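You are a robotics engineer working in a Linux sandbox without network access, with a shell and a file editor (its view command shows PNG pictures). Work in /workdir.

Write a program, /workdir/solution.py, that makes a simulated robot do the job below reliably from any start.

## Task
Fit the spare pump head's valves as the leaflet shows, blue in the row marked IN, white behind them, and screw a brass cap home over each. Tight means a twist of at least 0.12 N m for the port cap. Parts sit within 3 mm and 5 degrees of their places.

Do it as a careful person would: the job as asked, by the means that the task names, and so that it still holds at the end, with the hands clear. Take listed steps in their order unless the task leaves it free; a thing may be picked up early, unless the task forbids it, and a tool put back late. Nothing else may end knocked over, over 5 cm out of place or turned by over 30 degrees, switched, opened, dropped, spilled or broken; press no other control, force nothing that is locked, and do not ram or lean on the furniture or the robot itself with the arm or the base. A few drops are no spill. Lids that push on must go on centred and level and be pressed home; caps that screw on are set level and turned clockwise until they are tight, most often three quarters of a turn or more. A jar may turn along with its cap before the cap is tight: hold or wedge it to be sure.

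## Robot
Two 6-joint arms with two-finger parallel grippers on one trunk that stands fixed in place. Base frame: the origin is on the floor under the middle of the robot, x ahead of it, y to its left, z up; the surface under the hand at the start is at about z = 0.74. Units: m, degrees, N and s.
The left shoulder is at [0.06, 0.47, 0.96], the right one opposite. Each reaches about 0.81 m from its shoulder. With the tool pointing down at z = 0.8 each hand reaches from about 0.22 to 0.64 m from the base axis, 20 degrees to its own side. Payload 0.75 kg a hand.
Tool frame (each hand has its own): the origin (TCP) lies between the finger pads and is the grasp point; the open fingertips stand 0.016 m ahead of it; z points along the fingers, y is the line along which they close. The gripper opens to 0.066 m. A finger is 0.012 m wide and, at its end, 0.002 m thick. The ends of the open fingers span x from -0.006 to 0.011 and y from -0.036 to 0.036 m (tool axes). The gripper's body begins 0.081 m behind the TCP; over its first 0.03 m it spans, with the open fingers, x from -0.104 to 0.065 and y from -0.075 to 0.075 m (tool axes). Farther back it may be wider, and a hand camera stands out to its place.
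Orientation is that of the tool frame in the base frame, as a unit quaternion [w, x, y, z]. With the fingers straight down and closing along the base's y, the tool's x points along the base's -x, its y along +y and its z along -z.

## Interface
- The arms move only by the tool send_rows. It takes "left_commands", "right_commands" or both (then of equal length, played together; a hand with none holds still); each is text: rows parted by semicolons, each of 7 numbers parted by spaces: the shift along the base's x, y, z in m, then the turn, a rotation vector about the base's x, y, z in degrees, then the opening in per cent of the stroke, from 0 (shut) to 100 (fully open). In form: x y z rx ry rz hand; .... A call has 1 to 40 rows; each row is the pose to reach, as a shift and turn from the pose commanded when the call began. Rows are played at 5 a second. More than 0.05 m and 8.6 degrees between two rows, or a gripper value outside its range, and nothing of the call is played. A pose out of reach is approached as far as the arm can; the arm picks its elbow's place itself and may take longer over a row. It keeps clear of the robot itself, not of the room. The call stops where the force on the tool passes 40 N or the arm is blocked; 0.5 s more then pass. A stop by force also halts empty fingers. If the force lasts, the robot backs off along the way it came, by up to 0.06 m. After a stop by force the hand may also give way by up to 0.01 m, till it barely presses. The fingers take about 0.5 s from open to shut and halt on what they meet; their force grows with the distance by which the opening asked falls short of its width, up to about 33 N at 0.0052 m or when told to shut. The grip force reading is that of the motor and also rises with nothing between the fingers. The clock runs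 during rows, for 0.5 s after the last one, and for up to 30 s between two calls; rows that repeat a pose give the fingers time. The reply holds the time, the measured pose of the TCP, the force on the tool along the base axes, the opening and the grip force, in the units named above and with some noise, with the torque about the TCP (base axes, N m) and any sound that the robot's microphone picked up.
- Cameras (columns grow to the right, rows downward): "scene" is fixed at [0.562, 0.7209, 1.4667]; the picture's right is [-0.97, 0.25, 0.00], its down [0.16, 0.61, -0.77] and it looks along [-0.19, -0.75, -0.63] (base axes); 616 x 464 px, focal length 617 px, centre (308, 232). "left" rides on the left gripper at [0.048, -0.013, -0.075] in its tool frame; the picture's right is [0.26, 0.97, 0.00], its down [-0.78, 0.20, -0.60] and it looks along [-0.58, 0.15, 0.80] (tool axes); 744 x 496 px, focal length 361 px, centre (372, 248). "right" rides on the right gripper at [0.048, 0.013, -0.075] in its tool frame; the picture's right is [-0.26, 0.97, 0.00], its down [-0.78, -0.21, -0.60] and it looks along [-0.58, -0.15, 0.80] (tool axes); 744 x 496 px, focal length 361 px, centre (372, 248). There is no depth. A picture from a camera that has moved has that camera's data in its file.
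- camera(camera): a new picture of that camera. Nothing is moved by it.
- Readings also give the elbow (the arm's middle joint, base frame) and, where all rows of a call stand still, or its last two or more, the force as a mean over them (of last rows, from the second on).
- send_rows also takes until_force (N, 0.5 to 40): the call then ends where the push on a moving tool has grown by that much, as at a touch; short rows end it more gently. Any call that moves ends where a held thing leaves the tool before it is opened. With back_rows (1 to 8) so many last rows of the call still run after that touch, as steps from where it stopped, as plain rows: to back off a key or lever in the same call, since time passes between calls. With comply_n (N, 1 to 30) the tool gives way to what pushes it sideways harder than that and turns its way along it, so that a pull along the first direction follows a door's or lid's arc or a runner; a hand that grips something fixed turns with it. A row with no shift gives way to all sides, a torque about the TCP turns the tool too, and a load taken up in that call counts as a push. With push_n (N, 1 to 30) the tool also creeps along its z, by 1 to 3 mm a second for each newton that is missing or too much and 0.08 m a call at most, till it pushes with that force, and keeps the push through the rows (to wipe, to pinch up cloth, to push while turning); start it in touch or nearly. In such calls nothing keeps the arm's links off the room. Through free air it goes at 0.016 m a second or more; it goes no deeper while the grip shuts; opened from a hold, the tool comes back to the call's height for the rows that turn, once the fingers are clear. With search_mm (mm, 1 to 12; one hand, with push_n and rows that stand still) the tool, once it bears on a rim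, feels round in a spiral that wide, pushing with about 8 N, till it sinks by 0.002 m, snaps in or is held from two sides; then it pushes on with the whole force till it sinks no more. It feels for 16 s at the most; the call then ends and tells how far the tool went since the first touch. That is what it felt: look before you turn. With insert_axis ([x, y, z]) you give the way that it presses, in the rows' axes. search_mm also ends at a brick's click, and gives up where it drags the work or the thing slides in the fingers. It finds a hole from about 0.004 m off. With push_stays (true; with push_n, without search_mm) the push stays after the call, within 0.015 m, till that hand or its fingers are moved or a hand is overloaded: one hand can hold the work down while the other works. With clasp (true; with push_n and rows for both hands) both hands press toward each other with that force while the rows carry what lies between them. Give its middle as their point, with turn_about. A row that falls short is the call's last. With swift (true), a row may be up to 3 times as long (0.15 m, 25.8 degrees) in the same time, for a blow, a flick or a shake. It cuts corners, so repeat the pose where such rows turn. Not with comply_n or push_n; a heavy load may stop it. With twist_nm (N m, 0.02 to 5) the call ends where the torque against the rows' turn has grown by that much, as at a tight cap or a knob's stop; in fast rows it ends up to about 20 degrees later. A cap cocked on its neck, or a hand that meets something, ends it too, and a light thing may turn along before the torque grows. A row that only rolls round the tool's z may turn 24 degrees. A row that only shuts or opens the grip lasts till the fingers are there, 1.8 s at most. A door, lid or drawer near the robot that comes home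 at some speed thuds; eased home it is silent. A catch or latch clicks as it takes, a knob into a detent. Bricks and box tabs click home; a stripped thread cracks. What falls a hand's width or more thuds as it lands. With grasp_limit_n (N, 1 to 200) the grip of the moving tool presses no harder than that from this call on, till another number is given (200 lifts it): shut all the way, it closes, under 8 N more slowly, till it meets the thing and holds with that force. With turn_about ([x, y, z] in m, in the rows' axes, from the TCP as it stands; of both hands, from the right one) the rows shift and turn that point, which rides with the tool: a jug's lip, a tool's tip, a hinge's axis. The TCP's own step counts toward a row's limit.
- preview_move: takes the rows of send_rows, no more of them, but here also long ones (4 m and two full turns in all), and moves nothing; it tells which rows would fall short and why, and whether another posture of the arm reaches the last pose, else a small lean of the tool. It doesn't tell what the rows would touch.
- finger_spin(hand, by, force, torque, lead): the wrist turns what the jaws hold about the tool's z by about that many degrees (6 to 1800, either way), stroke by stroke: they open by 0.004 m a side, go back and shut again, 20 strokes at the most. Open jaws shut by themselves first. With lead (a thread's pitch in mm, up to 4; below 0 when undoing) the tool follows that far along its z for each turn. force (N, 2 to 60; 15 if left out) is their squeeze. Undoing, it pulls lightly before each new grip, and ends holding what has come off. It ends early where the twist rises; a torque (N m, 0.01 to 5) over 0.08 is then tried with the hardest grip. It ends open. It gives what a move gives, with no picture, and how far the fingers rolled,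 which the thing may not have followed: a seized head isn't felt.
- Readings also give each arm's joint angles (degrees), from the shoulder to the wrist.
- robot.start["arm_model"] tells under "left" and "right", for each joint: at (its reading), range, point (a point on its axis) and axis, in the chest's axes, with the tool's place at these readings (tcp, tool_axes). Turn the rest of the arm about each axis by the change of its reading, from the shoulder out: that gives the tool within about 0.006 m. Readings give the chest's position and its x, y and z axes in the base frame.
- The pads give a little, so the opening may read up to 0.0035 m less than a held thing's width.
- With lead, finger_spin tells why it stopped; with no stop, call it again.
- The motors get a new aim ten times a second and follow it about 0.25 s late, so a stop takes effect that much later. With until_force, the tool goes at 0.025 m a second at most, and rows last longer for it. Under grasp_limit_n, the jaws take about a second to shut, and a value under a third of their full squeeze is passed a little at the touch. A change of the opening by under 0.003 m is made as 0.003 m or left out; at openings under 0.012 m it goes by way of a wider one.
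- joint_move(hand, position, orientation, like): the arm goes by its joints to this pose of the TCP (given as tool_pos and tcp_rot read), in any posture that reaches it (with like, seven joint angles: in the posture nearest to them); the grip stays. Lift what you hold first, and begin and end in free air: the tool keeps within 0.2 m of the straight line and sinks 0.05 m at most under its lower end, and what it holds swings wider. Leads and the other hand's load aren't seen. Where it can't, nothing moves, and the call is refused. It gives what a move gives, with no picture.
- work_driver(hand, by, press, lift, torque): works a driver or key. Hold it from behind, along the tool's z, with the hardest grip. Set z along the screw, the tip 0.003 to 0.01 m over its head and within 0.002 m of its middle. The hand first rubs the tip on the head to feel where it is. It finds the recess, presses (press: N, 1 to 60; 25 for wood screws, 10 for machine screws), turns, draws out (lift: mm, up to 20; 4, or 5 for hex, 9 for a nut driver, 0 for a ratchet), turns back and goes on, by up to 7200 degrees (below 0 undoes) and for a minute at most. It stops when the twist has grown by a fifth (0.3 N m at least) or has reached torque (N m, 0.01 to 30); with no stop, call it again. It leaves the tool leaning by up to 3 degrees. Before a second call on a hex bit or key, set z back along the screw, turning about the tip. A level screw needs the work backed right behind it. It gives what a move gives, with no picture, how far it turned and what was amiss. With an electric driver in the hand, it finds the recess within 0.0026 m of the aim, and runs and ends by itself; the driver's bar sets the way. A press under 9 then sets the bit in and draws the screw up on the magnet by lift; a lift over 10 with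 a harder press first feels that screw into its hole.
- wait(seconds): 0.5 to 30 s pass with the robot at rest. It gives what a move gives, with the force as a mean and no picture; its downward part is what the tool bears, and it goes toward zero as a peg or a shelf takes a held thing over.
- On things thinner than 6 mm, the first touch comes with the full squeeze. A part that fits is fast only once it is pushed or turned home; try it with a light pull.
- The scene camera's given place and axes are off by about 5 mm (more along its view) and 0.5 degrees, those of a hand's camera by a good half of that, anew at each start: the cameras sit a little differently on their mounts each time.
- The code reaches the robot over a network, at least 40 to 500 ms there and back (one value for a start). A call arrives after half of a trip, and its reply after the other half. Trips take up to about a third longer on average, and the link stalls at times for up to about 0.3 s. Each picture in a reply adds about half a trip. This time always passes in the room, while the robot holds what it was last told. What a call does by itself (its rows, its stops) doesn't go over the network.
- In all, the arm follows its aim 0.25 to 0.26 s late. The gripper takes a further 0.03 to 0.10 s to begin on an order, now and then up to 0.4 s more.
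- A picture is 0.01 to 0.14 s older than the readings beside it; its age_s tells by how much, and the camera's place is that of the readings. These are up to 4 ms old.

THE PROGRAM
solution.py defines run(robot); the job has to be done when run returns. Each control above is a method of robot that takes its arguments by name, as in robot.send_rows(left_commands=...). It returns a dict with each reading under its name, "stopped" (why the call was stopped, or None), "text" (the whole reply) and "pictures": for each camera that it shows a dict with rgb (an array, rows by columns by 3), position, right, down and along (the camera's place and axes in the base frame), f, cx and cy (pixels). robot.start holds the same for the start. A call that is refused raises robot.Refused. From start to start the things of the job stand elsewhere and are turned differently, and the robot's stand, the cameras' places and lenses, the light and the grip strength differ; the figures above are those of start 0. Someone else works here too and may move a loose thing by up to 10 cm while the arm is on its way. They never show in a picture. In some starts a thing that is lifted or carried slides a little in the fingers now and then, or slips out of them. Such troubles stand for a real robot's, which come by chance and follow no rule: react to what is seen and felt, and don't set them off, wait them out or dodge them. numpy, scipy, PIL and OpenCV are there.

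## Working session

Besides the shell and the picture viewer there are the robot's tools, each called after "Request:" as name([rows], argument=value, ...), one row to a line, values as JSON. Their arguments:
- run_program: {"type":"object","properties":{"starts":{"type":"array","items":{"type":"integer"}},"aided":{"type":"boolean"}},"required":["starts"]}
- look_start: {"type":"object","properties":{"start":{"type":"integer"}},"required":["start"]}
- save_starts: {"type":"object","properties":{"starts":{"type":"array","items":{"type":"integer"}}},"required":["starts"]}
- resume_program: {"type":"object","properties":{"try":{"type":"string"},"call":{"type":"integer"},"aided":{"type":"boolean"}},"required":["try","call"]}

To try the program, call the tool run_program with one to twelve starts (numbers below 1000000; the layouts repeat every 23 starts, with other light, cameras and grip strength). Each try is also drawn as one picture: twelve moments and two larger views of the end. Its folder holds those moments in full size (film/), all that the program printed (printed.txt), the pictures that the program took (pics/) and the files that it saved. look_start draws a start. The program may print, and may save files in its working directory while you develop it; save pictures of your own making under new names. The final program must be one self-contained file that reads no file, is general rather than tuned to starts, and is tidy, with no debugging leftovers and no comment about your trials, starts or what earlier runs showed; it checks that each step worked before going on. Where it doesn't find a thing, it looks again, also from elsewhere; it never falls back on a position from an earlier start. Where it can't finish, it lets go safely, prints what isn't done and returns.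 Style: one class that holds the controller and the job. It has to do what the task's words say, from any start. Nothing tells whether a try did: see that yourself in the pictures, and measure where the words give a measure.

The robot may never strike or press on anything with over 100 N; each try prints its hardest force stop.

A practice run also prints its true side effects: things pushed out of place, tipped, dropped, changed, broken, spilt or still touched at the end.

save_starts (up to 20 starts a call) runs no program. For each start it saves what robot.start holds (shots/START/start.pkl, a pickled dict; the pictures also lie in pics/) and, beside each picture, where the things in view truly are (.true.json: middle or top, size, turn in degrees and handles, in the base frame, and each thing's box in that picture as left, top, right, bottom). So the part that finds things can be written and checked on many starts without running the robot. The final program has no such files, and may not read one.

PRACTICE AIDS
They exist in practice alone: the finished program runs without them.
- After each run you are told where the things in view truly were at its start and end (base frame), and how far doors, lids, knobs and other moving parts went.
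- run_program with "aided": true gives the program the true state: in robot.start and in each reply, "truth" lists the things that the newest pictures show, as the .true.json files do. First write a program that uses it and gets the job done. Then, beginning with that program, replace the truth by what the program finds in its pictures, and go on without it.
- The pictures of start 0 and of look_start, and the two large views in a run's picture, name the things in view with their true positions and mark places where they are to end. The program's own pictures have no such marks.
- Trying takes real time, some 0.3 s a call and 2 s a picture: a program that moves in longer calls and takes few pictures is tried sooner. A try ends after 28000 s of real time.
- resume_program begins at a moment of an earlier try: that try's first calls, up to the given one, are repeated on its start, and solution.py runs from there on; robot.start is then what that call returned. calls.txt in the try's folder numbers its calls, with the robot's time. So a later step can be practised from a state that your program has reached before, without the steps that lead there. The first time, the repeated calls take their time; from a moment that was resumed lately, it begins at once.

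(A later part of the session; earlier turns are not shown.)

```bash
cd /workdir && ls -la . dev && cat dev/vis.py
```

```text
.:
total 40
drwxr-xr-x  8 agent agent 4096 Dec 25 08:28 .
drwxr-xr-x 22 root  root  4096 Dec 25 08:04 ..
drwxr-xr-x  3 agent agent 4096 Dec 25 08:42 dev
drwxr-xr-x  2 agent agent 4096 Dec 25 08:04 pics
drwxr-xr-x  9 agent agent 4096 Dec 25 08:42 runs
drwxr-xr-x 42 agent agent 4096 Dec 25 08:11 shots
-rw-r--r--  1 agent agent 1948 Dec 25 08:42 solution.py
drwxr-xr-x  3 agent agent 4096 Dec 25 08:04 start0
drwxr-xr-x  2 agent agent 4096 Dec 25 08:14 view

dev:
total 136
drwxr-xr-x 3 agent agent  4096 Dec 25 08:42 .
drwxr-xr-x 8 agent agent  4096 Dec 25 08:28 ..
drwxr-xr-x 2 agent agent  4096 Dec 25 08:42 __pycache__
-rw-r--r-- 1 agent agent   578 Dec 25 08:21 a1.py
-rw-r--r-- 1 agent agent   705 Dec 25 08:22 a2.py
-rw-r--r-- 1 agent agent  1390 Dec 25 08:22 cal1.py
-rw-r--r-- 1 agent agent  6361 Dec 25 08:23 cal2.pkl
-rw-r--r-- 1 agent agent  5226 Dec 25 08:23 cal2.py
-rw-r--r-- 1 agent agent  6327 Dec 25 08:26 cal3.pkl
-rw-r--r-- 1 agent agent  4181 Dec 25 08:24 cal3.py
-rw-r--r-- 1 agent agent  2037 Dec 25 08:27 cal4.py
-rw-r--r-- 1 agent agent 10921 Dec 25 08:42 ctl.py
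-rw-r--r-- 1 agent agent   846 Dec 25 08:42 dbg.py
-rw-r--r-- 1 agent agent   466 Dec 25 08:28 f1.py
-rw-r--r-- 1 agent agent  4104 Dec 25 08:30 f2.py
-rw-r--r-- 1 agent agent  1060 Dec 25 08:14 g1.py
-rw-r--r-- 1 agent agent  1249 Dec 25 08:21 kin.py
-rw-r--r-- 1 agent agent  2169 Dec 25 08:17 lib.py
-rw-r--r-- 1 agent agent   493 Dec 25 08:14 m.py
-rw-r--r-- 1 agent agent   673 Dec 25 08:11 mont.py
-rw-r--r-- 1 agent agent  6042 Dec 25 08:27 poses5.pkl
-rw-r--r-- 1 agent agent   502 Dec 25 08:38 t1.py
-rw-r--r-- 1 agent agent   866 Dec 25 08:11 truth.py
-rw-r--r-- 1 agent agent 11976 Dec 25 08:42 vis.py
import itertools
from types import SimpleNamespace
import cv2
import numpy as np
from scipy import ndimage

MM = 0.001
PORTS = np.array([[x, y, 38] for y in (-25, 25) for x in (-48, 0, 48)]) * MM


def frame(turn=(0, 0, 0), shift=(0, 0, 0)):
    """4x4 transform from a rotation vector (radians) and a shift."""
    out = np.eye(4)
    out[:3, :3] = cv2.Rodrigues(np.array(turn, float))[0]
    out[:3, 3] = shift
    return out


def nudge(x):
    return frame(x[:3], x[3:6])


def twist_of(pose):
    """Inverse of nudge."""
    r = pose[:3, :3]
    axis = np.array([r[2, 1] - r[1, 2], r[0, 2] - r[2, 0], r[1, 0] - r[0, 1]]) / 2
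    sine, cosine = np.linalg.norm(axis), (np.trace(r) - 1) / 2
    if cosine < -0.99:
        return np.r_[cv2.Rodrigues(r)[0].ravel(), pose[:3, 3]]
    return np.r_[axis * np.arctan2(sine, cosine) / max(sine, 1e-12), pose[:3, 3]]


def inv(pose):
    out = np.eye(4)
    out[:3, :3] = pose[:3, :3].T
    out[:3, 3] = -pose[:3, :3].T @ pose[:3, 3]
    return out


def apply(pose, points):
    return np.asarray(points) @ pose[:3, :3].T + pose[:3, 3]


def make_view(picture):
    rgb = picture["rgb"].astype(np.float32)
    pose = np.eye(4)
    pose[:3] = np.array([picture[k] for k in ("right", "down", "along", "position")]).T
    return SimpleNamespace(rgb=rgb, log=np.log(cv2.GaussianBlur(rgb, (0, 0), 0.7) + 25), pose=pose, f=picture["f"],
                           centre=np.array([picture["cx"], picture["cy"]]) - 0.5,
                           hidden=np.zeros(rgb.shape[:2], np.uint8), oriented=None)


def project(view, points):
    return points[..., :2] / np.maximum(points[..., 2:], 1e-3) * view.f + view.centre


def sample(image, uv):
    uv = uv.astype(np.float32)
    return cv2.remap(image, uv[..., 0], uv[..., 1], cv2.INTER_LINEAR, borderMode=cv2.BORDER_REPLICATE)


def circle(radius, z, count=40, centre=(0, 0)):
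    """Edge samples as rows of point and tangent, anticlockwise from above."""
    a = np.arange(count) * 2 * np.pi / count
    return np.c_[centre[0] + radius * np.cos(a), centre[1] + radius * np.sin(a), np.full(count, z),
                 -np.sin(a), np.cos(a), np.zeros(count)]


def segment(a, b, count):
    a, b = np.array(a, float), np.array(b, float)
    along = np.linspace(0.08, 0.92, count)[:, None]
    return np.c_[a + (b - a) * along, np.tile((b - a) / np.linalg.norm(b - a), (count, 1))]


def polygon(corners, count):
    return np.vstack([segment(a, b, count) for a, b in zip(corners, np.roll(corners, -1, 0))])


def facing(edges, eye):
    """How far the eye lies outside each sample of an anticlockwise, level outline."""
    return (eye[0] - edges[:, 0]) * edges[:, 4] - (eye[1] - edges[:, 1]) * edges[:, 3]


def behind(edges, eye, centre, radius, low, high):
    """Which samples an upright cylinder hides from the eye."""
    start, way = edges[:, :3], eye - edges[:, :3]
    rise = np.where(np.abs(way[:, 2]) < 1e-9, 1e-9, way[:, 2])
    first, last = np.sort([(low - start[:, 2]) / rise, (high - start[:, 2]) / rise], axis=0)
    first, last = np.maximum(first, 0), np.minimum(last, 1)
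    offset = np.asarray(centre)[:2] - start[:, :2]
    nearest = np.clip((offset * way[:, :2]).sum(1) / ((way[:, :2] ** 2).sum(1) + 1e-12), first, last)
    return (last > first) & (np.linalg.norm(way[:, :2] * nearest[:, None] - offset, axis=1) < radius)


def rectangle(x, y0, y1, z):
    return np.array([[-x, y0, z], [x, y0, z], [x, y1, z], [-x, y1, z]]) * MM


def head_outline(eye, capped=()):
    """The pump head's edges that an eye at this place of the head's frame can see."""
    rims = [circle(18 * MM, port[2], 44, port) for port in PORTS]
    rims += [circle(12.5 * MM, port[2], 36, port) for i, port in enumerate(PORTS) if i not in capped]
    rims += [circle(15 * MM, port[2] + 2 * MM, 36, port) for i, port in enumerate(PORTS) if i in capped][:0]
    plate = polygon(rectangle(97, -69, 69, 6), 20)
    low = np.vstack([plate[facing(plate, eye) < 0], polygon(rectangle(25, -66, -50, 6), 9),
                     polygon(rectangle(25, 50, 66, 6), 9)])
    for x, y in itertools.product((-0.06, -0.03, 0, 0.03, 0.06), (-0.025, 0.025)):
        low = low[~behind(low, eye, (x, y), 0.025, 0.007, 0.036)]
    edges = np.vstack(rims + [low])
    for i in capped:
        edges = edges[~behind(edges, eye, PORTS[i], 15.5 * MM, 0.0385, 0.052)]
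    return edges


def in_picture(view, edges, pose):
    """Points (camera frame), pixels and picture normals of the samples that the view shows."""
    points = apply(pose, edges[:, :3])
    uv = project(view, points)
    height, width = view.hidden.shape
    keep = np.flatnonzero((points[:, 2] > 0.012) & (uv > 3).all(1) & (uv < [width - 4, height - 4]).all(1))
    keep = keep[view.hidden[uv[keep, 1].astype(int), uv[keep, 0].astype(int)] == 0]
    tangent = project(view, points[keep] + 1e-5 * edges[keep, 3:6] @ pose[:3, :3].T) - uv[keep]
    tangent /= np.linalg.norm(tangent, axis=1, keepdims=True) + 1e-12
    return edges[keep], points[keep], uv[keep], np.c_[tangent[:, 1], -tangent[:, 0]]


def edge_peaks(view, uv, normal, reach):
    """Offsets along the normals at which the picture has an edge, with strengths from 0 to 1."""
    steps = np.arange(-reach - 1, reach + 1.01, 0.5)
    line = uv[:, None] + normal[:, None] * steps[:, None]
    side = normal[:, None, ::-1] * [1, -1]
    profile = sum(sample(view.log, line + side * k) for k in (-2, -1, 0, 1, 2)) / 5
    slope = np.sqrt(((profile[:, 2:] - profile[:, :-2]) ** 2).mean(2))
    left, mid, right = slope[:, :-2], slope[:, 1:-1], slope[:, 2:]
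    peak = (mid > left) & (mid >= right)
    offset = steps[2:-2] + np.where(peak, 0.25 * (left - right) / np.minimum(left - 2 * mid + right, -1e-9), 0)
    return offset, peak * mid ** 2 / (mid ** 2 + 0.04 ** 2)


def fit_outline(view, outline, guess, spread, start=None, blurs=(2.5, 2, 1.5, 1, 0.8, 0.8)):
    """Refine a thing's pose in the camera frame on the picture's edges.

    spread holds the guess's standard deviations: turns, then shifts, in the thing's frame.
    """
    pose = guess if start is None else start
    prior = np.diag(1 / np.square(spread))
    for blur in blurs:
        edges, points, uv, normal = in_picture(view, outline(inv(pose)[:3, 3]), pose)
        if len(edges) < 12:
            return SimpleNamespace(pose=guess, score=0, share=0, count=0, info=prior * 0)
        pull = np.c_[normal, -(normal * points[:, :2]).sum(1) / points[:, 2]] * view.f / points[:, 2:] @ pose[:3, :3]
        jacobian = np.c_[np.cross(edges[:, :3], pull), pull]
        offset, strength = edge_peaks(view, uv, normal, np.ceil(2.5 * blur))
        home, step = twist_of(inv(pose) @ guess), np.zeros(6)
        for _ in range(6):
            weight = strength * np.exp(-0.5 * ((offset - (jacobian @ step)[:, None]) / blur) ** 2)
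            total = weight.sum(1)
            miss, trust = (weight * offset).sum(1) / (total + 1e-9), total / (total + 0.3)
            info = jacobian.T @ (jacobian * trust[:, None]) / (2 * blur) ** 2
            step = np.linalg.solve(info + prior, jacobian.T @ (trust * miss) / (2 * blur) ** 2 + prior @ home)
        pose = pose @ nudge(step)
    hits = weight.max(1)
    home = twist_of(inv(pose) @ guess)
    return SimpleNamespace(pose=pose, score=hits.sum() - 0.25 * len(hits) - 0.5 * home @ prior @ home,
                           share=hits.mean(), count=len(hits), info=info)


def oriented_edges(grey, blur=1.0):
    """Twelve maps of edge strength, one for each direction of the normal."""
    grey = cv2.GaussianBlur(grey, (0, 0), blur)
    gx, gy = cv2.Sobel(grey, -1, 1, 0) / 8, cv2.Sobel(grey, -1, 0, 1) / 8
    power = gx * gx + gy * gy + 1e-9
    maps = []
    for angle in np.arange(12) * np.pi / 12:
        match = (gx * np.float32(np.cos(angle)) + gy * np.float32(np.sin(angle))) ** 2 / power
        match = np.square(np.square(match)) * power / (power + 0.015 ** 2)
        match = cv2.GaussianBlur(cv2.dilate(match, np.ones((3, 3))), (0, 0), 1.0)
        maps.append(match - cv2.blur(match, (25, 25)))
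    return np.array(maps)


def direction_bin(normal):
    return np.round(np.arctan2(normal[:, 1], normal[:, 0]) * 12 / np.pi).astype(int) % 12


def find_head(view, camera, table):
    """Search a whole picture for the six rims. Returns the best fit and its pose in the camera's parent frame."""
    cell = 1.5 * MM
    x, y = np.meshgrid(np.arange(0.1, 0.9, cell), np.arange(-0.65, 0.65, cell))
    uv = project(view, apply(inv(camera), np.dstack([x, y, np.full(x.shape, table + PORTS[0, 2])])))
    top = sample(view.log.mean(2), uv)
    rho = np.hypot(*np.mgrid[-15:16, -15:16]) * cell
    rim, bore, around = (rho > 0.013) & (rho < 0.0175), rho < 0.0115, (rho > 0.019) & (rho < 0.0225)
    mean = lambda image, mask: cv2.filter2D(image, -1, (mask / mask.sum()).astype(np.float32))
    level = mean(top, rim)
    rough = np.sqrt(np.maximum(mean(top * top, rim) - level ** 2, 0))
    ring = np.clip(np.minimum(level - mean(top, bore), level - mean(top, around) + 0.1) / (rough + 0.1), 0, 2)
    ring = cv2.dilate(ring * ((uv > 0) & (uv < view.hidden.shape[::-1])).all(2), np.ones((3, 3)))
    found = []
    for yaw in np.radians(np.arange(0, 180, 3)):
        shifts = np.round(apply(frame((0, 0, yaw)), PORTS)[:, :2] / cell).astype(int)
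        total = sum(np.roll(ring, (-dy, -dx), (0, 1)) for dx, dy in shifts)
        at = np.unravel_index(total.argmax(), total.shape)
        found.append((total[at], yaw, x[at], y[at]))
    fits = []
    for _, yaw, px, py in sorted(found, reverse=True)[:5]:
        guess = inv(camera) @ frame((0, 0, yaw), (px, py, table))
        fits.append(fit_outline(view, head_outline, guess, [0.02, 0.02, 0.05, 0.005, 0.005, 0.008]))
    return max(fits, key=lambda fit: fit.score)


def search_outline(view, outline, guess, spread, reach, tries=3):
    """Like fit_outline, but first slides the outline over the picture by up to reach pixels."""
    _, points, uv, normal = in_picture(view, outline(inv(guess)[:3, 3]), guess)
    if len(uv) < 12:
        return fit_outline(view, outline, guess, spread)
    low = np.floor(uv.min(0)).astype(int) - reach - 14
    size = np.ceil(uv.max(0)).astype(int) + reach + 15 - low
    grid = np.dstack(np.meshgrid(np.arange(size[0]), np.arange(size[1]))) + low
    maps = oriented_edges(sample(view.log.mean(2), grid)) * (sample(view.hidden, grid) == 0)
    votes = sum(maps[k, v - reach:v + reach + 1, u - reach:u + reach + 1]
                for k, (u, v) in zip(direction_bin(normal), np.round(uv - low).astype(int)))
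    peaks = np.argwhere(votes == ndimage.maximum_filter(votes, 5))
    peaks = peaks[np.argsort(-votes[tuple(peaks.T)])[:tries], ::-1] - reach
    metres = np.median(points[:, 2]) / view.f
    starts = [guess] + [frame(shift=np.r_[peak * metres, 0]) @ guess for peak in peaks if np.abs(peak).max() > 2]
    return max((fit_outline(view, outline, guess, spread, start) for start in starts), key=lambda fit: fit.score)


def finger_outline(width):
    """Silhouette edges of both fingers in the tool's frame."""
    lines = [([-1.8, -0.13, 15.5], [7.85, -0.13, 15.5], 10), ([-1.8, -0.13, 15.5], [-16.2, 3.8, -25], 24),
             ([7.85, 2.47, 15.5], [14.1, 15.4, -15], 24)]
    place = lambda p, side: (np.array(p) * MM + [0, width / 2, 0]) * [1, side, 1]
    return np.vstack([segment(place(a, side), place(b, side), n) for a, b, n in lines for side in (-1, 1)])


def hide_fingers(view, mount, width):
    """Mark the part of a hand camera's picture that the fingers cover."""
    hull = np.array([[-1.8, -0.1, 15.5], [7.85, -0.1, 15.5], [7.85, 2.5, 15.5], [-29, 7.4, -61], [17.5, 22.5, -32],
                     [27, 5, -45], [31, 5, -58], [31, 25, -58], [27, 25, -45], [-20, 40, -61]]) * MM
    for side in (-1, 1):
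        uv = project(view, apply(inv(mount), (hull + [0, width / 2, 0]) * [1, side, 1]))
        cv2.fillConvexPoly(view.hidden, cv2.convexHull(np.round(uv).astype(np.int32)), 1)
    view.hidden = cv2.dilate(view.hidden, np.ones((9, 9)))
```

```bash
cd /workdir && cat dev/ctl.py && cat solution.py && cat dev/dbg.py dev/m.py dev/mont.py dev/truth.py
```

```text
from vis import *

JOINTS = [0, 1, 3, 4, 5, 6]
STROKE = 0.066
DOWN = np.diag([-1.0, 1, -1, 1])
MOUNT = np.array([[0.2561, -0.7757, -0.5767, 0.0482], [0.9667, 0.2055, 0.1528, -0.01274],
                  [0, -0.5966, 0.8026, -0.0746], [0, 0, 0, 1]])
RAD = np.pi / 180


def tool_pose(point, heading, tilt, pinch=(0, 0, 0)):
    """The tool leaning towards a heading (degrees), jaws level, with its own point pinch at point."""
    return frame((0, 0, heading * RAD), point) @ frame((0, -tilt * RAD, 0)) @ DOWN @ frame(shift=-np.array(pinch))


def raised(pose, height):
    return frame(shift=(0, 0, height)) @ pose


def between(a, b, share):
    turn = twist_of(inv(a) @ b)[:3]
    out = a @ frame(turn * share)
    out[:3, 3] += (b[:3, 3] - a[:3, 3]) * share
    return out


def line(a, b, pace=0.025, swing=6):
    change = twist_of(inv(a) @ b)
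    count = int(max(np.linalg.norm(change[3:]) / pace, np.linalg.norm(change[:3]) / (swing * RAD))) + 1
    return [between(a, b, (i + 1) / count) for i in range(count)]


class Ctl:
    def __init__(self, robot):
        self.robot = robot
        self.reply = robot.start
        self.head = None
        self.capped = set()
        self.arms = {name: self.make_arm(name) for name in ("left", "right")}
        for arm in self.arms.values():
            self.read(arm)
            arm.aim = arm.reading

    # ---- arm model

    def make_arm(self, name):
        start = self.robot.start
        model = start["arm_model"][name]
        chest = np.eye(4)
        chest[:3] = np.vstack([start["chest axes"], start["chest position"]]).T
        tool = np.eye(4)
        tool[:3] = np.vstack([model["tool_axes"], model["tcp"]]).T
        axes = np.array(model["axis"])[JOINTS] @ chest[:3, :3].T
        side = 1 if name == "left" else -1
        mount = np.diag([1, side, 1, 1]) @ MOUNT @ np.diag([side, 1, 1, 1])
        points = apply(chest, np.array(model["point"])[JOINTS])
        spread = np.r_[np.array([0.7, 1, 1, 2, 2, 3]) * RAD, np.array([1.5, 2, 6, 6]) * RAD, [0.2 * RAD] * 3, [0.001] * 3,
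                       0.012, 0.012, 0.003, 1.0 * RAD, [0.1 * RAD] * 3, [0.0004] * 3]
        return SimpleNamespace(
            name=name, side=side, zero=np.radians(model["at"])[JOINTS], limits=np.radians(model["range"])[JOINTS],
            axes=axes / np.linalg.norm(axes, axis=1, keepdims=True), points=points, shoulder=points[1],
            tool=nudge(twist_of(chest @ tool)), mount=nudge(twist_of(mount)), errors=np.zeros(26),
            doubt=np.diag(spread ** 2), spread=spread, opening=STROKE, slack=np.zeros((2, 6)), held=None, sightings=0)

    @staticmethod
    def chain(arm, q):
        """The tool's pose at these joint angles, with the joints' axes and a point on each."""
        pose, axes, points = np.eye(4), [], []
        for axis, point, angle in zip(arm.axes, arm.points, q - arm.zero):
            axes.append(pose[:3, :3] @ axis)
            points.append(pose[:3, :3] @ point + pose[:3, 3])
            joint = frame(axis * angle)
            joint[:3, 3] = point - joint[:3, :3] @ point
            pose = pose @ joint
        return pose @ arm.tool, np.array(axes), np.array(points)

    def levers(self, arm, q):
        """The lever of the hand's weight about each joint."""
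        pose, axes, points = self.chain(arm, q)
        arms = apply(pose, [0, 0, -0.1]) - points
        return arms[:, 0] * axes[:, 1] - arms[:, 1] * axes[:, 0]

    def jacobian(self, arm, q):
        """The tool's turn and shift in its own axes for each joint."""
        pose, axes, points = self.chain(arm, q)
        return np.hstack([axes @ pose[:3, :3], np.cross(axes, pose[:3, 3] - points) @ pose[:3, :3]]).T

    def true_pose(self, arm, q=None, errors=None):
        """Where the tool truly is in the pump head's frame when the motors read q."""
        q = arm.q if q is None else q
        e = arm.errors if errors is None else errors
        bent = q + e[:6] + np.r_[0, e[6:10], 0] * self.levers(arm, q)
        head = self.head @ frame((0, 0, e[19]), e[16:19])
        return inv(head) @ self.chain(arm, bent)[0] @ nudge(e[10:16] + e[20:26])

    def solve(self, arm, pose, q):
        """The motor readings near q that put the tool truly at a pose, or None."""
        for _ in range(25):
            miss = twist_of(inv(self.true_pose(arm, q)) @ pose)
            if np.abs(miss).max() < 2e-5:
                return q
            jacobian = self.jacobian(arm, q + arm.errors[:6])
            step = np.linalg.solve(jacobian.T @ jacobian + 1e-6 * np.eye(6), jacobian.T @ miss)
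            q = q + step / max(1, np.abs(step).max() / 0.3)
        return None

    def read(self, arm):
        get = lambda key: np.array(self.reply[f"{arm.name}_{key}"], float)
        w, *vector = get("tcp_rot")
        arm.reading = frame(np.array(vector) * 2 * np.arctan2(np.linalg.norm(vector), w) / np.linalg.norm(vector),
                            get("tool_pos"))
        q = np.radians(get("joint angles"))[JOINTS]
        weight = np.array([0.5 / 0.03 / RAD] * 3 + [1 / 0.00006] * 3)
        jacobian = self.jacobian(arm, q) * weight[:, None]
        miss = twist_of(inv(self.chain(arm, q)[0]) @ arm.reading) * weight
        arm.q = q + np.linalg.solve(jacobian.T @ jacobian + np.eye(6) / (0.03 * RAD) ** 2, jacobian.T @ miss)
        arm.width = float(get("grip_width"))

    # ---- motion

    def lead(self, arm, q, way):
        """How far a joint's aim has to lie beyond it to move it one way (way = 1 or -1) or hold it (0)."""
        lever = self.levers(arm, q)
        sag = np.array([0, 2.65, 1.15, 0, 1.0, 0]) * lever
        band = np.array([0.16, 0.45, 0.25, 0.12, 0.27, 0.2]) + np.array([0, 1.37, 0.35, 0, 0, 0]) * np.abs(lever)
        learnt = arm.slack.mean(0) + way * (arm.slack[1] - arm.slack[0]) / 2
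        return (way * band - sag) * RAD + learnt

    def send(self, arm, aims, openings, **options):
        """Play commanded poses. Returns why the robot stopped, or None."""
        rows, last = [], arm.aim
        for aim, opening in zip(aims, openings):
            rows += [(pose, opening) for pose in line(last, aim, 0.045, 8)]
            last = aim
        while rows:
            batch, rows = rows[:40], rows[40:]
            text = ";".join(" ".join(f"{v:.5f}" for v in (
                *(pose[:3, 3] - arm.aim[:3, 3]), *twist_of(pose @ inv(arm.aim))[:3] / RAD, 100 * opening / STROKE))
                for pose, opening in batch)
            self.reply = self.robot.send_rows(**{f"{arm.name}_commands": text}, **options)
            self.read(arm)
            arm.aim, arm.opening = batch[-1]
            if self.reply["stopped"]:
                arm.aim = arm.reading
                return self.reply["stopped"]
        return None

    def follow(self, arm, poses, opening=None, learn=True, **options):
        """Take the tool through true poses, leading each joint by its friction and sag."""
        q, aims, way, travel = arm.q, [], np.zeros(6), np.zeros(6)
        for pose in poses:
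            goal = self.solve(arm, pose, q)
            if goal is None:
                raise RuntimeError("a pose is out of reach")
            turn = np.where(np.abs(goal - q) > 0.02 * RAD, np.sign(goal - q), 0)
            travel = np.where(turn * travel < 0, 0, travel) + goal - q
            q, way = goal, turn
            aims.append(self.chain(arm, q + self.lead(arm, q, way))[0])
        aims += [aims[-1]] * 3 + [self.chain(arm, q + self.lead(arm, q, np.zeros(6)))[0]]
        stop = self.send(arm, aims, [arm.opening if opening is None else opening] * len(aims), **options)
        if learn and not stop:
            for j in np.flatnonzero(way):
                arm.slack[int(way[j] > 0), j] += 0.5 * np.clip(q[j] - arm.q[j], -0.5 * RAD, 0.5 * RAD)
        self.last = (way, (arm.q - q) / RAD)
        return stop

    def move(self, arm, pose, pace=0.025, **options):
        return self.follow(arm, line(self.true_pose(arm), pose, pace), **options)

    def jump(self, arm, pose):
        """Go by the joints to a pose of the base frame, which also makes the commanded pose known."""
        turn = twist_of(pose)[:3]
        angle = np.linalg.norm(turn)
        self.reply = self.robot.joint_move(
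            hand=arm.name, position=pose[:3, 3].tolist(), like=self.reply[f"{arm.name}_joint angles"],
            orientation=[float(np.cos(angle / 2)), *(turn / angle * np.sin(angle / 2)).tolist()])
        self.read(arm)
        arm.aim = arm.reading if self.reply["stopped"] else pose

    # ---- looking

    def look(self, arm):
        view = make_view(self.robot.camera(camera=arm.name)["pictures"][arm.name])
        hide_fingers(view, arm.mount, arm.width)
        return view

    def fit_mount(self, arm, view):
        """Find how the hand's camera sits from the fingers' outline."""
        edges = finger_outline(arm.width)
        fit = search_outline(view, lambda eye: edges, inv(arm.mount), [0.15 * RAD] * 3 + [0.003] * 3, 36, 5)
        fit = fit_outline(view, lambda eye: edges, inv(arm.mount), [0.15 * RAD] * 3 + [0.003] * 3, fit.pose, (3, 2, 1, 1))
        if fit.share > 0.6:
            arm.mount = inv(fit.pose)
        return fit

    def sight_head(self, arm, view):
        """Measure the head in a hand camera's picture and correct the arm's model by it."""
        arm.errors[20:] = 0
        arm.doubt[20:], arm.doubt[:, 20:] = 0, 0
        arm.doubt[20:, 20:] = np.diag(arm.spread[20:] ** 2)
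        seen = lambda errors: inv(self.true_pose(arm, errors=errors) @ arm.mount)
        guess = seen(arm.errors)
        slope = np.array([twist_of(inv(guess) @ seen(arm.errors + e * 1e-5)) for e in np.eye(26)]).T / 1e-5
        spread = 2 * np.sqrt(np.diag(slope @ arm.doubt @ slope.T)) + ([0.2 * RAD] * 3 + [0.001] * 3)
        outline = lambda eye: head_outline(eye, self.capped)
        if arm.sightings == 0:
            fit = find_head(view, self.head @ inv(guess), self.head[2, 3])
            if (inv(guess) @ fit.pose)[0, 0] < 0:
                fit.pose = fit.pose @ frame((0, 0, np.pi))
            fit = fit_outline(view, outline, fit.pose, spread)
        else:
            fit = search_outline(view, outline, guess, spread, 16)
        if fit.share < 0.5 or fit.count < 60:
            return fit
        noise = np.linalg.inv(fit.info + np.eye(6)) + np.diag([0.03 * RAD] * 3 + [0.0001] * 3) ** 2
        gain = arm.doubt @ slope.T @ np.linalg.inv(slope @ arm.doubt @ slope.T + noise)
        change = np.zeros(26)
        for _ in range(3):
            change = gain @ (twist_of(inv(seen(arm.errors + change)) @ fit.pose) + slope @ change)
        fit.jump = twist_of(self.true_pose(arm) @ inv(self.true_pose(arm, errors=arm.errors + change)))
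        fit.tool = twist_of(inv(self.true_pose(arm)) @ self.true_pose(arm, errors=arm.errors + change))
        arm.errors += change
        arm.doubt -= gain @ slope @ arm.doubt
        arm.sightings += 1
        return fit
import sys; sys.path.insert(0,'/workdir/dev')
from ctl import *; from dbg import *
import time
def run(robot):
    c=Ctl(robot); out=[]
    for a in c.arms.values():
        m0=a.mount; f=c.fit_mount(a,make_view(robot.start['pictures'][a.name])); print(a.name,f.share,(a.mount-m0)[:3,3]*1000)
    for n in ('right','left'):
        a=c.arms[n]; c.jump(a,tool_pose([.28,.33*a.side,1.05],-25*a.side,0))
    v=make_view(robot.camera(camera='scene')['pictures']['scene']); f=find_head(v,v.pose,.74); T=v.pose@f.pose
    c.head=frame((0,0,np.arctan2(T[1,0],T[0,0])+np.pi),(T[0,3],T[1,3],.74))
    a=c.arms['left']
    def go(p,hd,t,n=1,sight=True,tag=''):
        P=tool_pose(np.array(p)*MM,hd,t)
        for i in range(n):
            t0=time.process_time(); s=c.move(a,P); print('move',p,hd,t,s,six(twist_of(inv(P)@c.true_pose(a))),c.last[0].astype(int),c.last[1],'%.2f'%(time.process_time()-t0))
        v=c.look(a)
        if sight:
            t0=time.process_time(); f=c.sight_head(a,v); print('  sight %.2f %d'%(f.share,f.count),six(f.tool) if hasattr(f,'tool') else None,'%.2f'%(time.process_time()-t0))
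            overlay(v,[(head_outline,f.pose)],'o%02d.png'%len(out))
        out.append(dict(view=v,cam=c.true_pose(a)@a.mount,tag=tag))
    go((0,-80,240),90,15); go((0,-40,140),90,25); go((0,0,90),60,30,3); go((0,0,90),120,30,3); go((0,25,65),90,25,4); go((48,-25,65),90,25,4)
    truth=robot.start['truth']
    for name,k in (('port cap',3),('inlet valve',0),('outlet valve',1)):
        t=[t for t in truth if t['name']==name][k]; p=apply(inv(c.head),t['centre'])*1000; print(name,t['centre'],t['yaw'],p)
        go((p[0],p[1]-10,100),90,20,sight=False,tag=name)
        for z,tl in ((50,10),(50,30),(50,45)):
            go((p[0],p[1],z),90 if k!=1 else 60,tl,2,sight=False,tag=name)
        go((p[0],p[1]-10,100),90,20,sight=False,tag=name)
    print(a.slack/RAD, a.errors[:10]/RAD)
    pickle.dump((out,c.head,a),open('out.pkl','wb'))
import pickle, numpy as np, cv2
from vis import *
np.set_printoptions(suppress=True,linewidth=220,formatter={'float':lambda x:'%.2f'%x})
def six(x): return np.r_[np.degrees(x[:3]),x[3:]*1000]
def overlay(view,items,name,crop=None,sc=1):
    im=cv2.resize(np.clip(view.rgb,0,255).astype('u1'),None,fx=sc,fy=sc,interpolation=cv2.INTER_CUBIC)
    cs,_=cv2.findContours(cv2.resize(view.hidden,None,fx=sc,fy=sc),cv2.RETR_LIST,cv2.CHAIN_APPROX_SIMPLE); cv2.drawContours(im,cs,-1,(120,0,120),1)
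    for (outline,pose),col in zip(items,[(0,255,0),(255,0,0),(0,255,255),(255,0,255)]*5):
        for u,v in in_picture(view,outline(inv(pose)[:3,3]),pose)[2]*sc+(sc-1)/2: cv2.circle(im,(int(round(u)),int(round(v))),1,col,-1)
    if crop: im=im[crop[1]*sc:crop[3]*sc,crop[0]*sc:crop[2]*sc]
    if name: cv2.imwrite(name,im[...,::-1])
    return im[...,::-1]
import sys,cv2,numpy as np,glob
# montage: out cols scale files...
out,cols,sc=sys.argv[1],int(sys.argv[2]),float(sys.argv[3])
ims=[]
for f in sys.argv[4:]:
    im=cv2.imread(f); im=cv2.resize(im,(int(744*sc),int(496*sc)),interpolation=cv2.INTER_AREA if sc<1 else cv2.INTER_CUBIC)
    cv2.putText(im,f.split('/')[-1][:-4],(5,20),0,0.6,(0,0,255),2); ims.append(im)
while len(ims)%cols: ims.append(ims[0]*0)
cv2.imwrite(out,np.vstack([np.hstack(ims[i:i+cols]) for i in range(0,len(ims),cols)]))
import pickle, numpy as np, cv2, sys
def load(s): return pickle.load(open(f'/workdir/shots/{s}/start.pkl','rb'))
if __name__=='__main__':
  for k in range(0,24,6):
    ims=[]
    for s in range(k,k+6):
        im=load(s)['pictures']['scene']['rgb'].copy()
        cv2.putText(im,str(s),(5,25),0,0.9,(255,0,0),2)
        ims.append(im)
    m=np.vstack([np.hstack(ims[:3]),np.hstack(ims[3:])])
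    cv2.imwrite(f'/workdir/view/scene{k}.png',m[...,::-1])
  for s in range(40):
    d=load(s); p=d['pictures']['scene']
    print(s,p['position'],p['along'],p['f'],d['left_tool_pos'],d['right_tool_pos'],d['pictures']['left']['f'],d['pictures']['right']['f'], d['chest position'])
import json,glob
def things(s):
    out={}
    for f in glob.glob(f'/workdir/shots/{s}/pics/*.true.json'):
        for t in json.load(open(f))['things']:
            out[(t['name'],tuple(t.get('centre',t.get('top',[]))))]=t
    return list(out.values())
if __name__=='__main__':
  names={}
  for s in range(40):
    T=things(s)
    for t in T: names.setdefault(t['name'],[]).append((s,t))
    if s<26:
      print(s,end=' ')
      for n in ['inlet valve','outlet valve','port cap']:
        print(n[:3],' '.join('%d,%d'%(t['centre'][0]*1000,t['centre'][1]*1000) for t in T if t['name']==n),end=' | ')
      print()
  for n,v in names.items():
    print(n,len(v),v[0])
  for n in names:
    if 'leaf' in n or 'pump' in n or 'nozzle' in n:
        print(n)
        for s,t in names[n]: print(s,t['centre'],t.get('size'),t.get('yaw'),t.get('tilt'),t.get('foot_top_z'))
```

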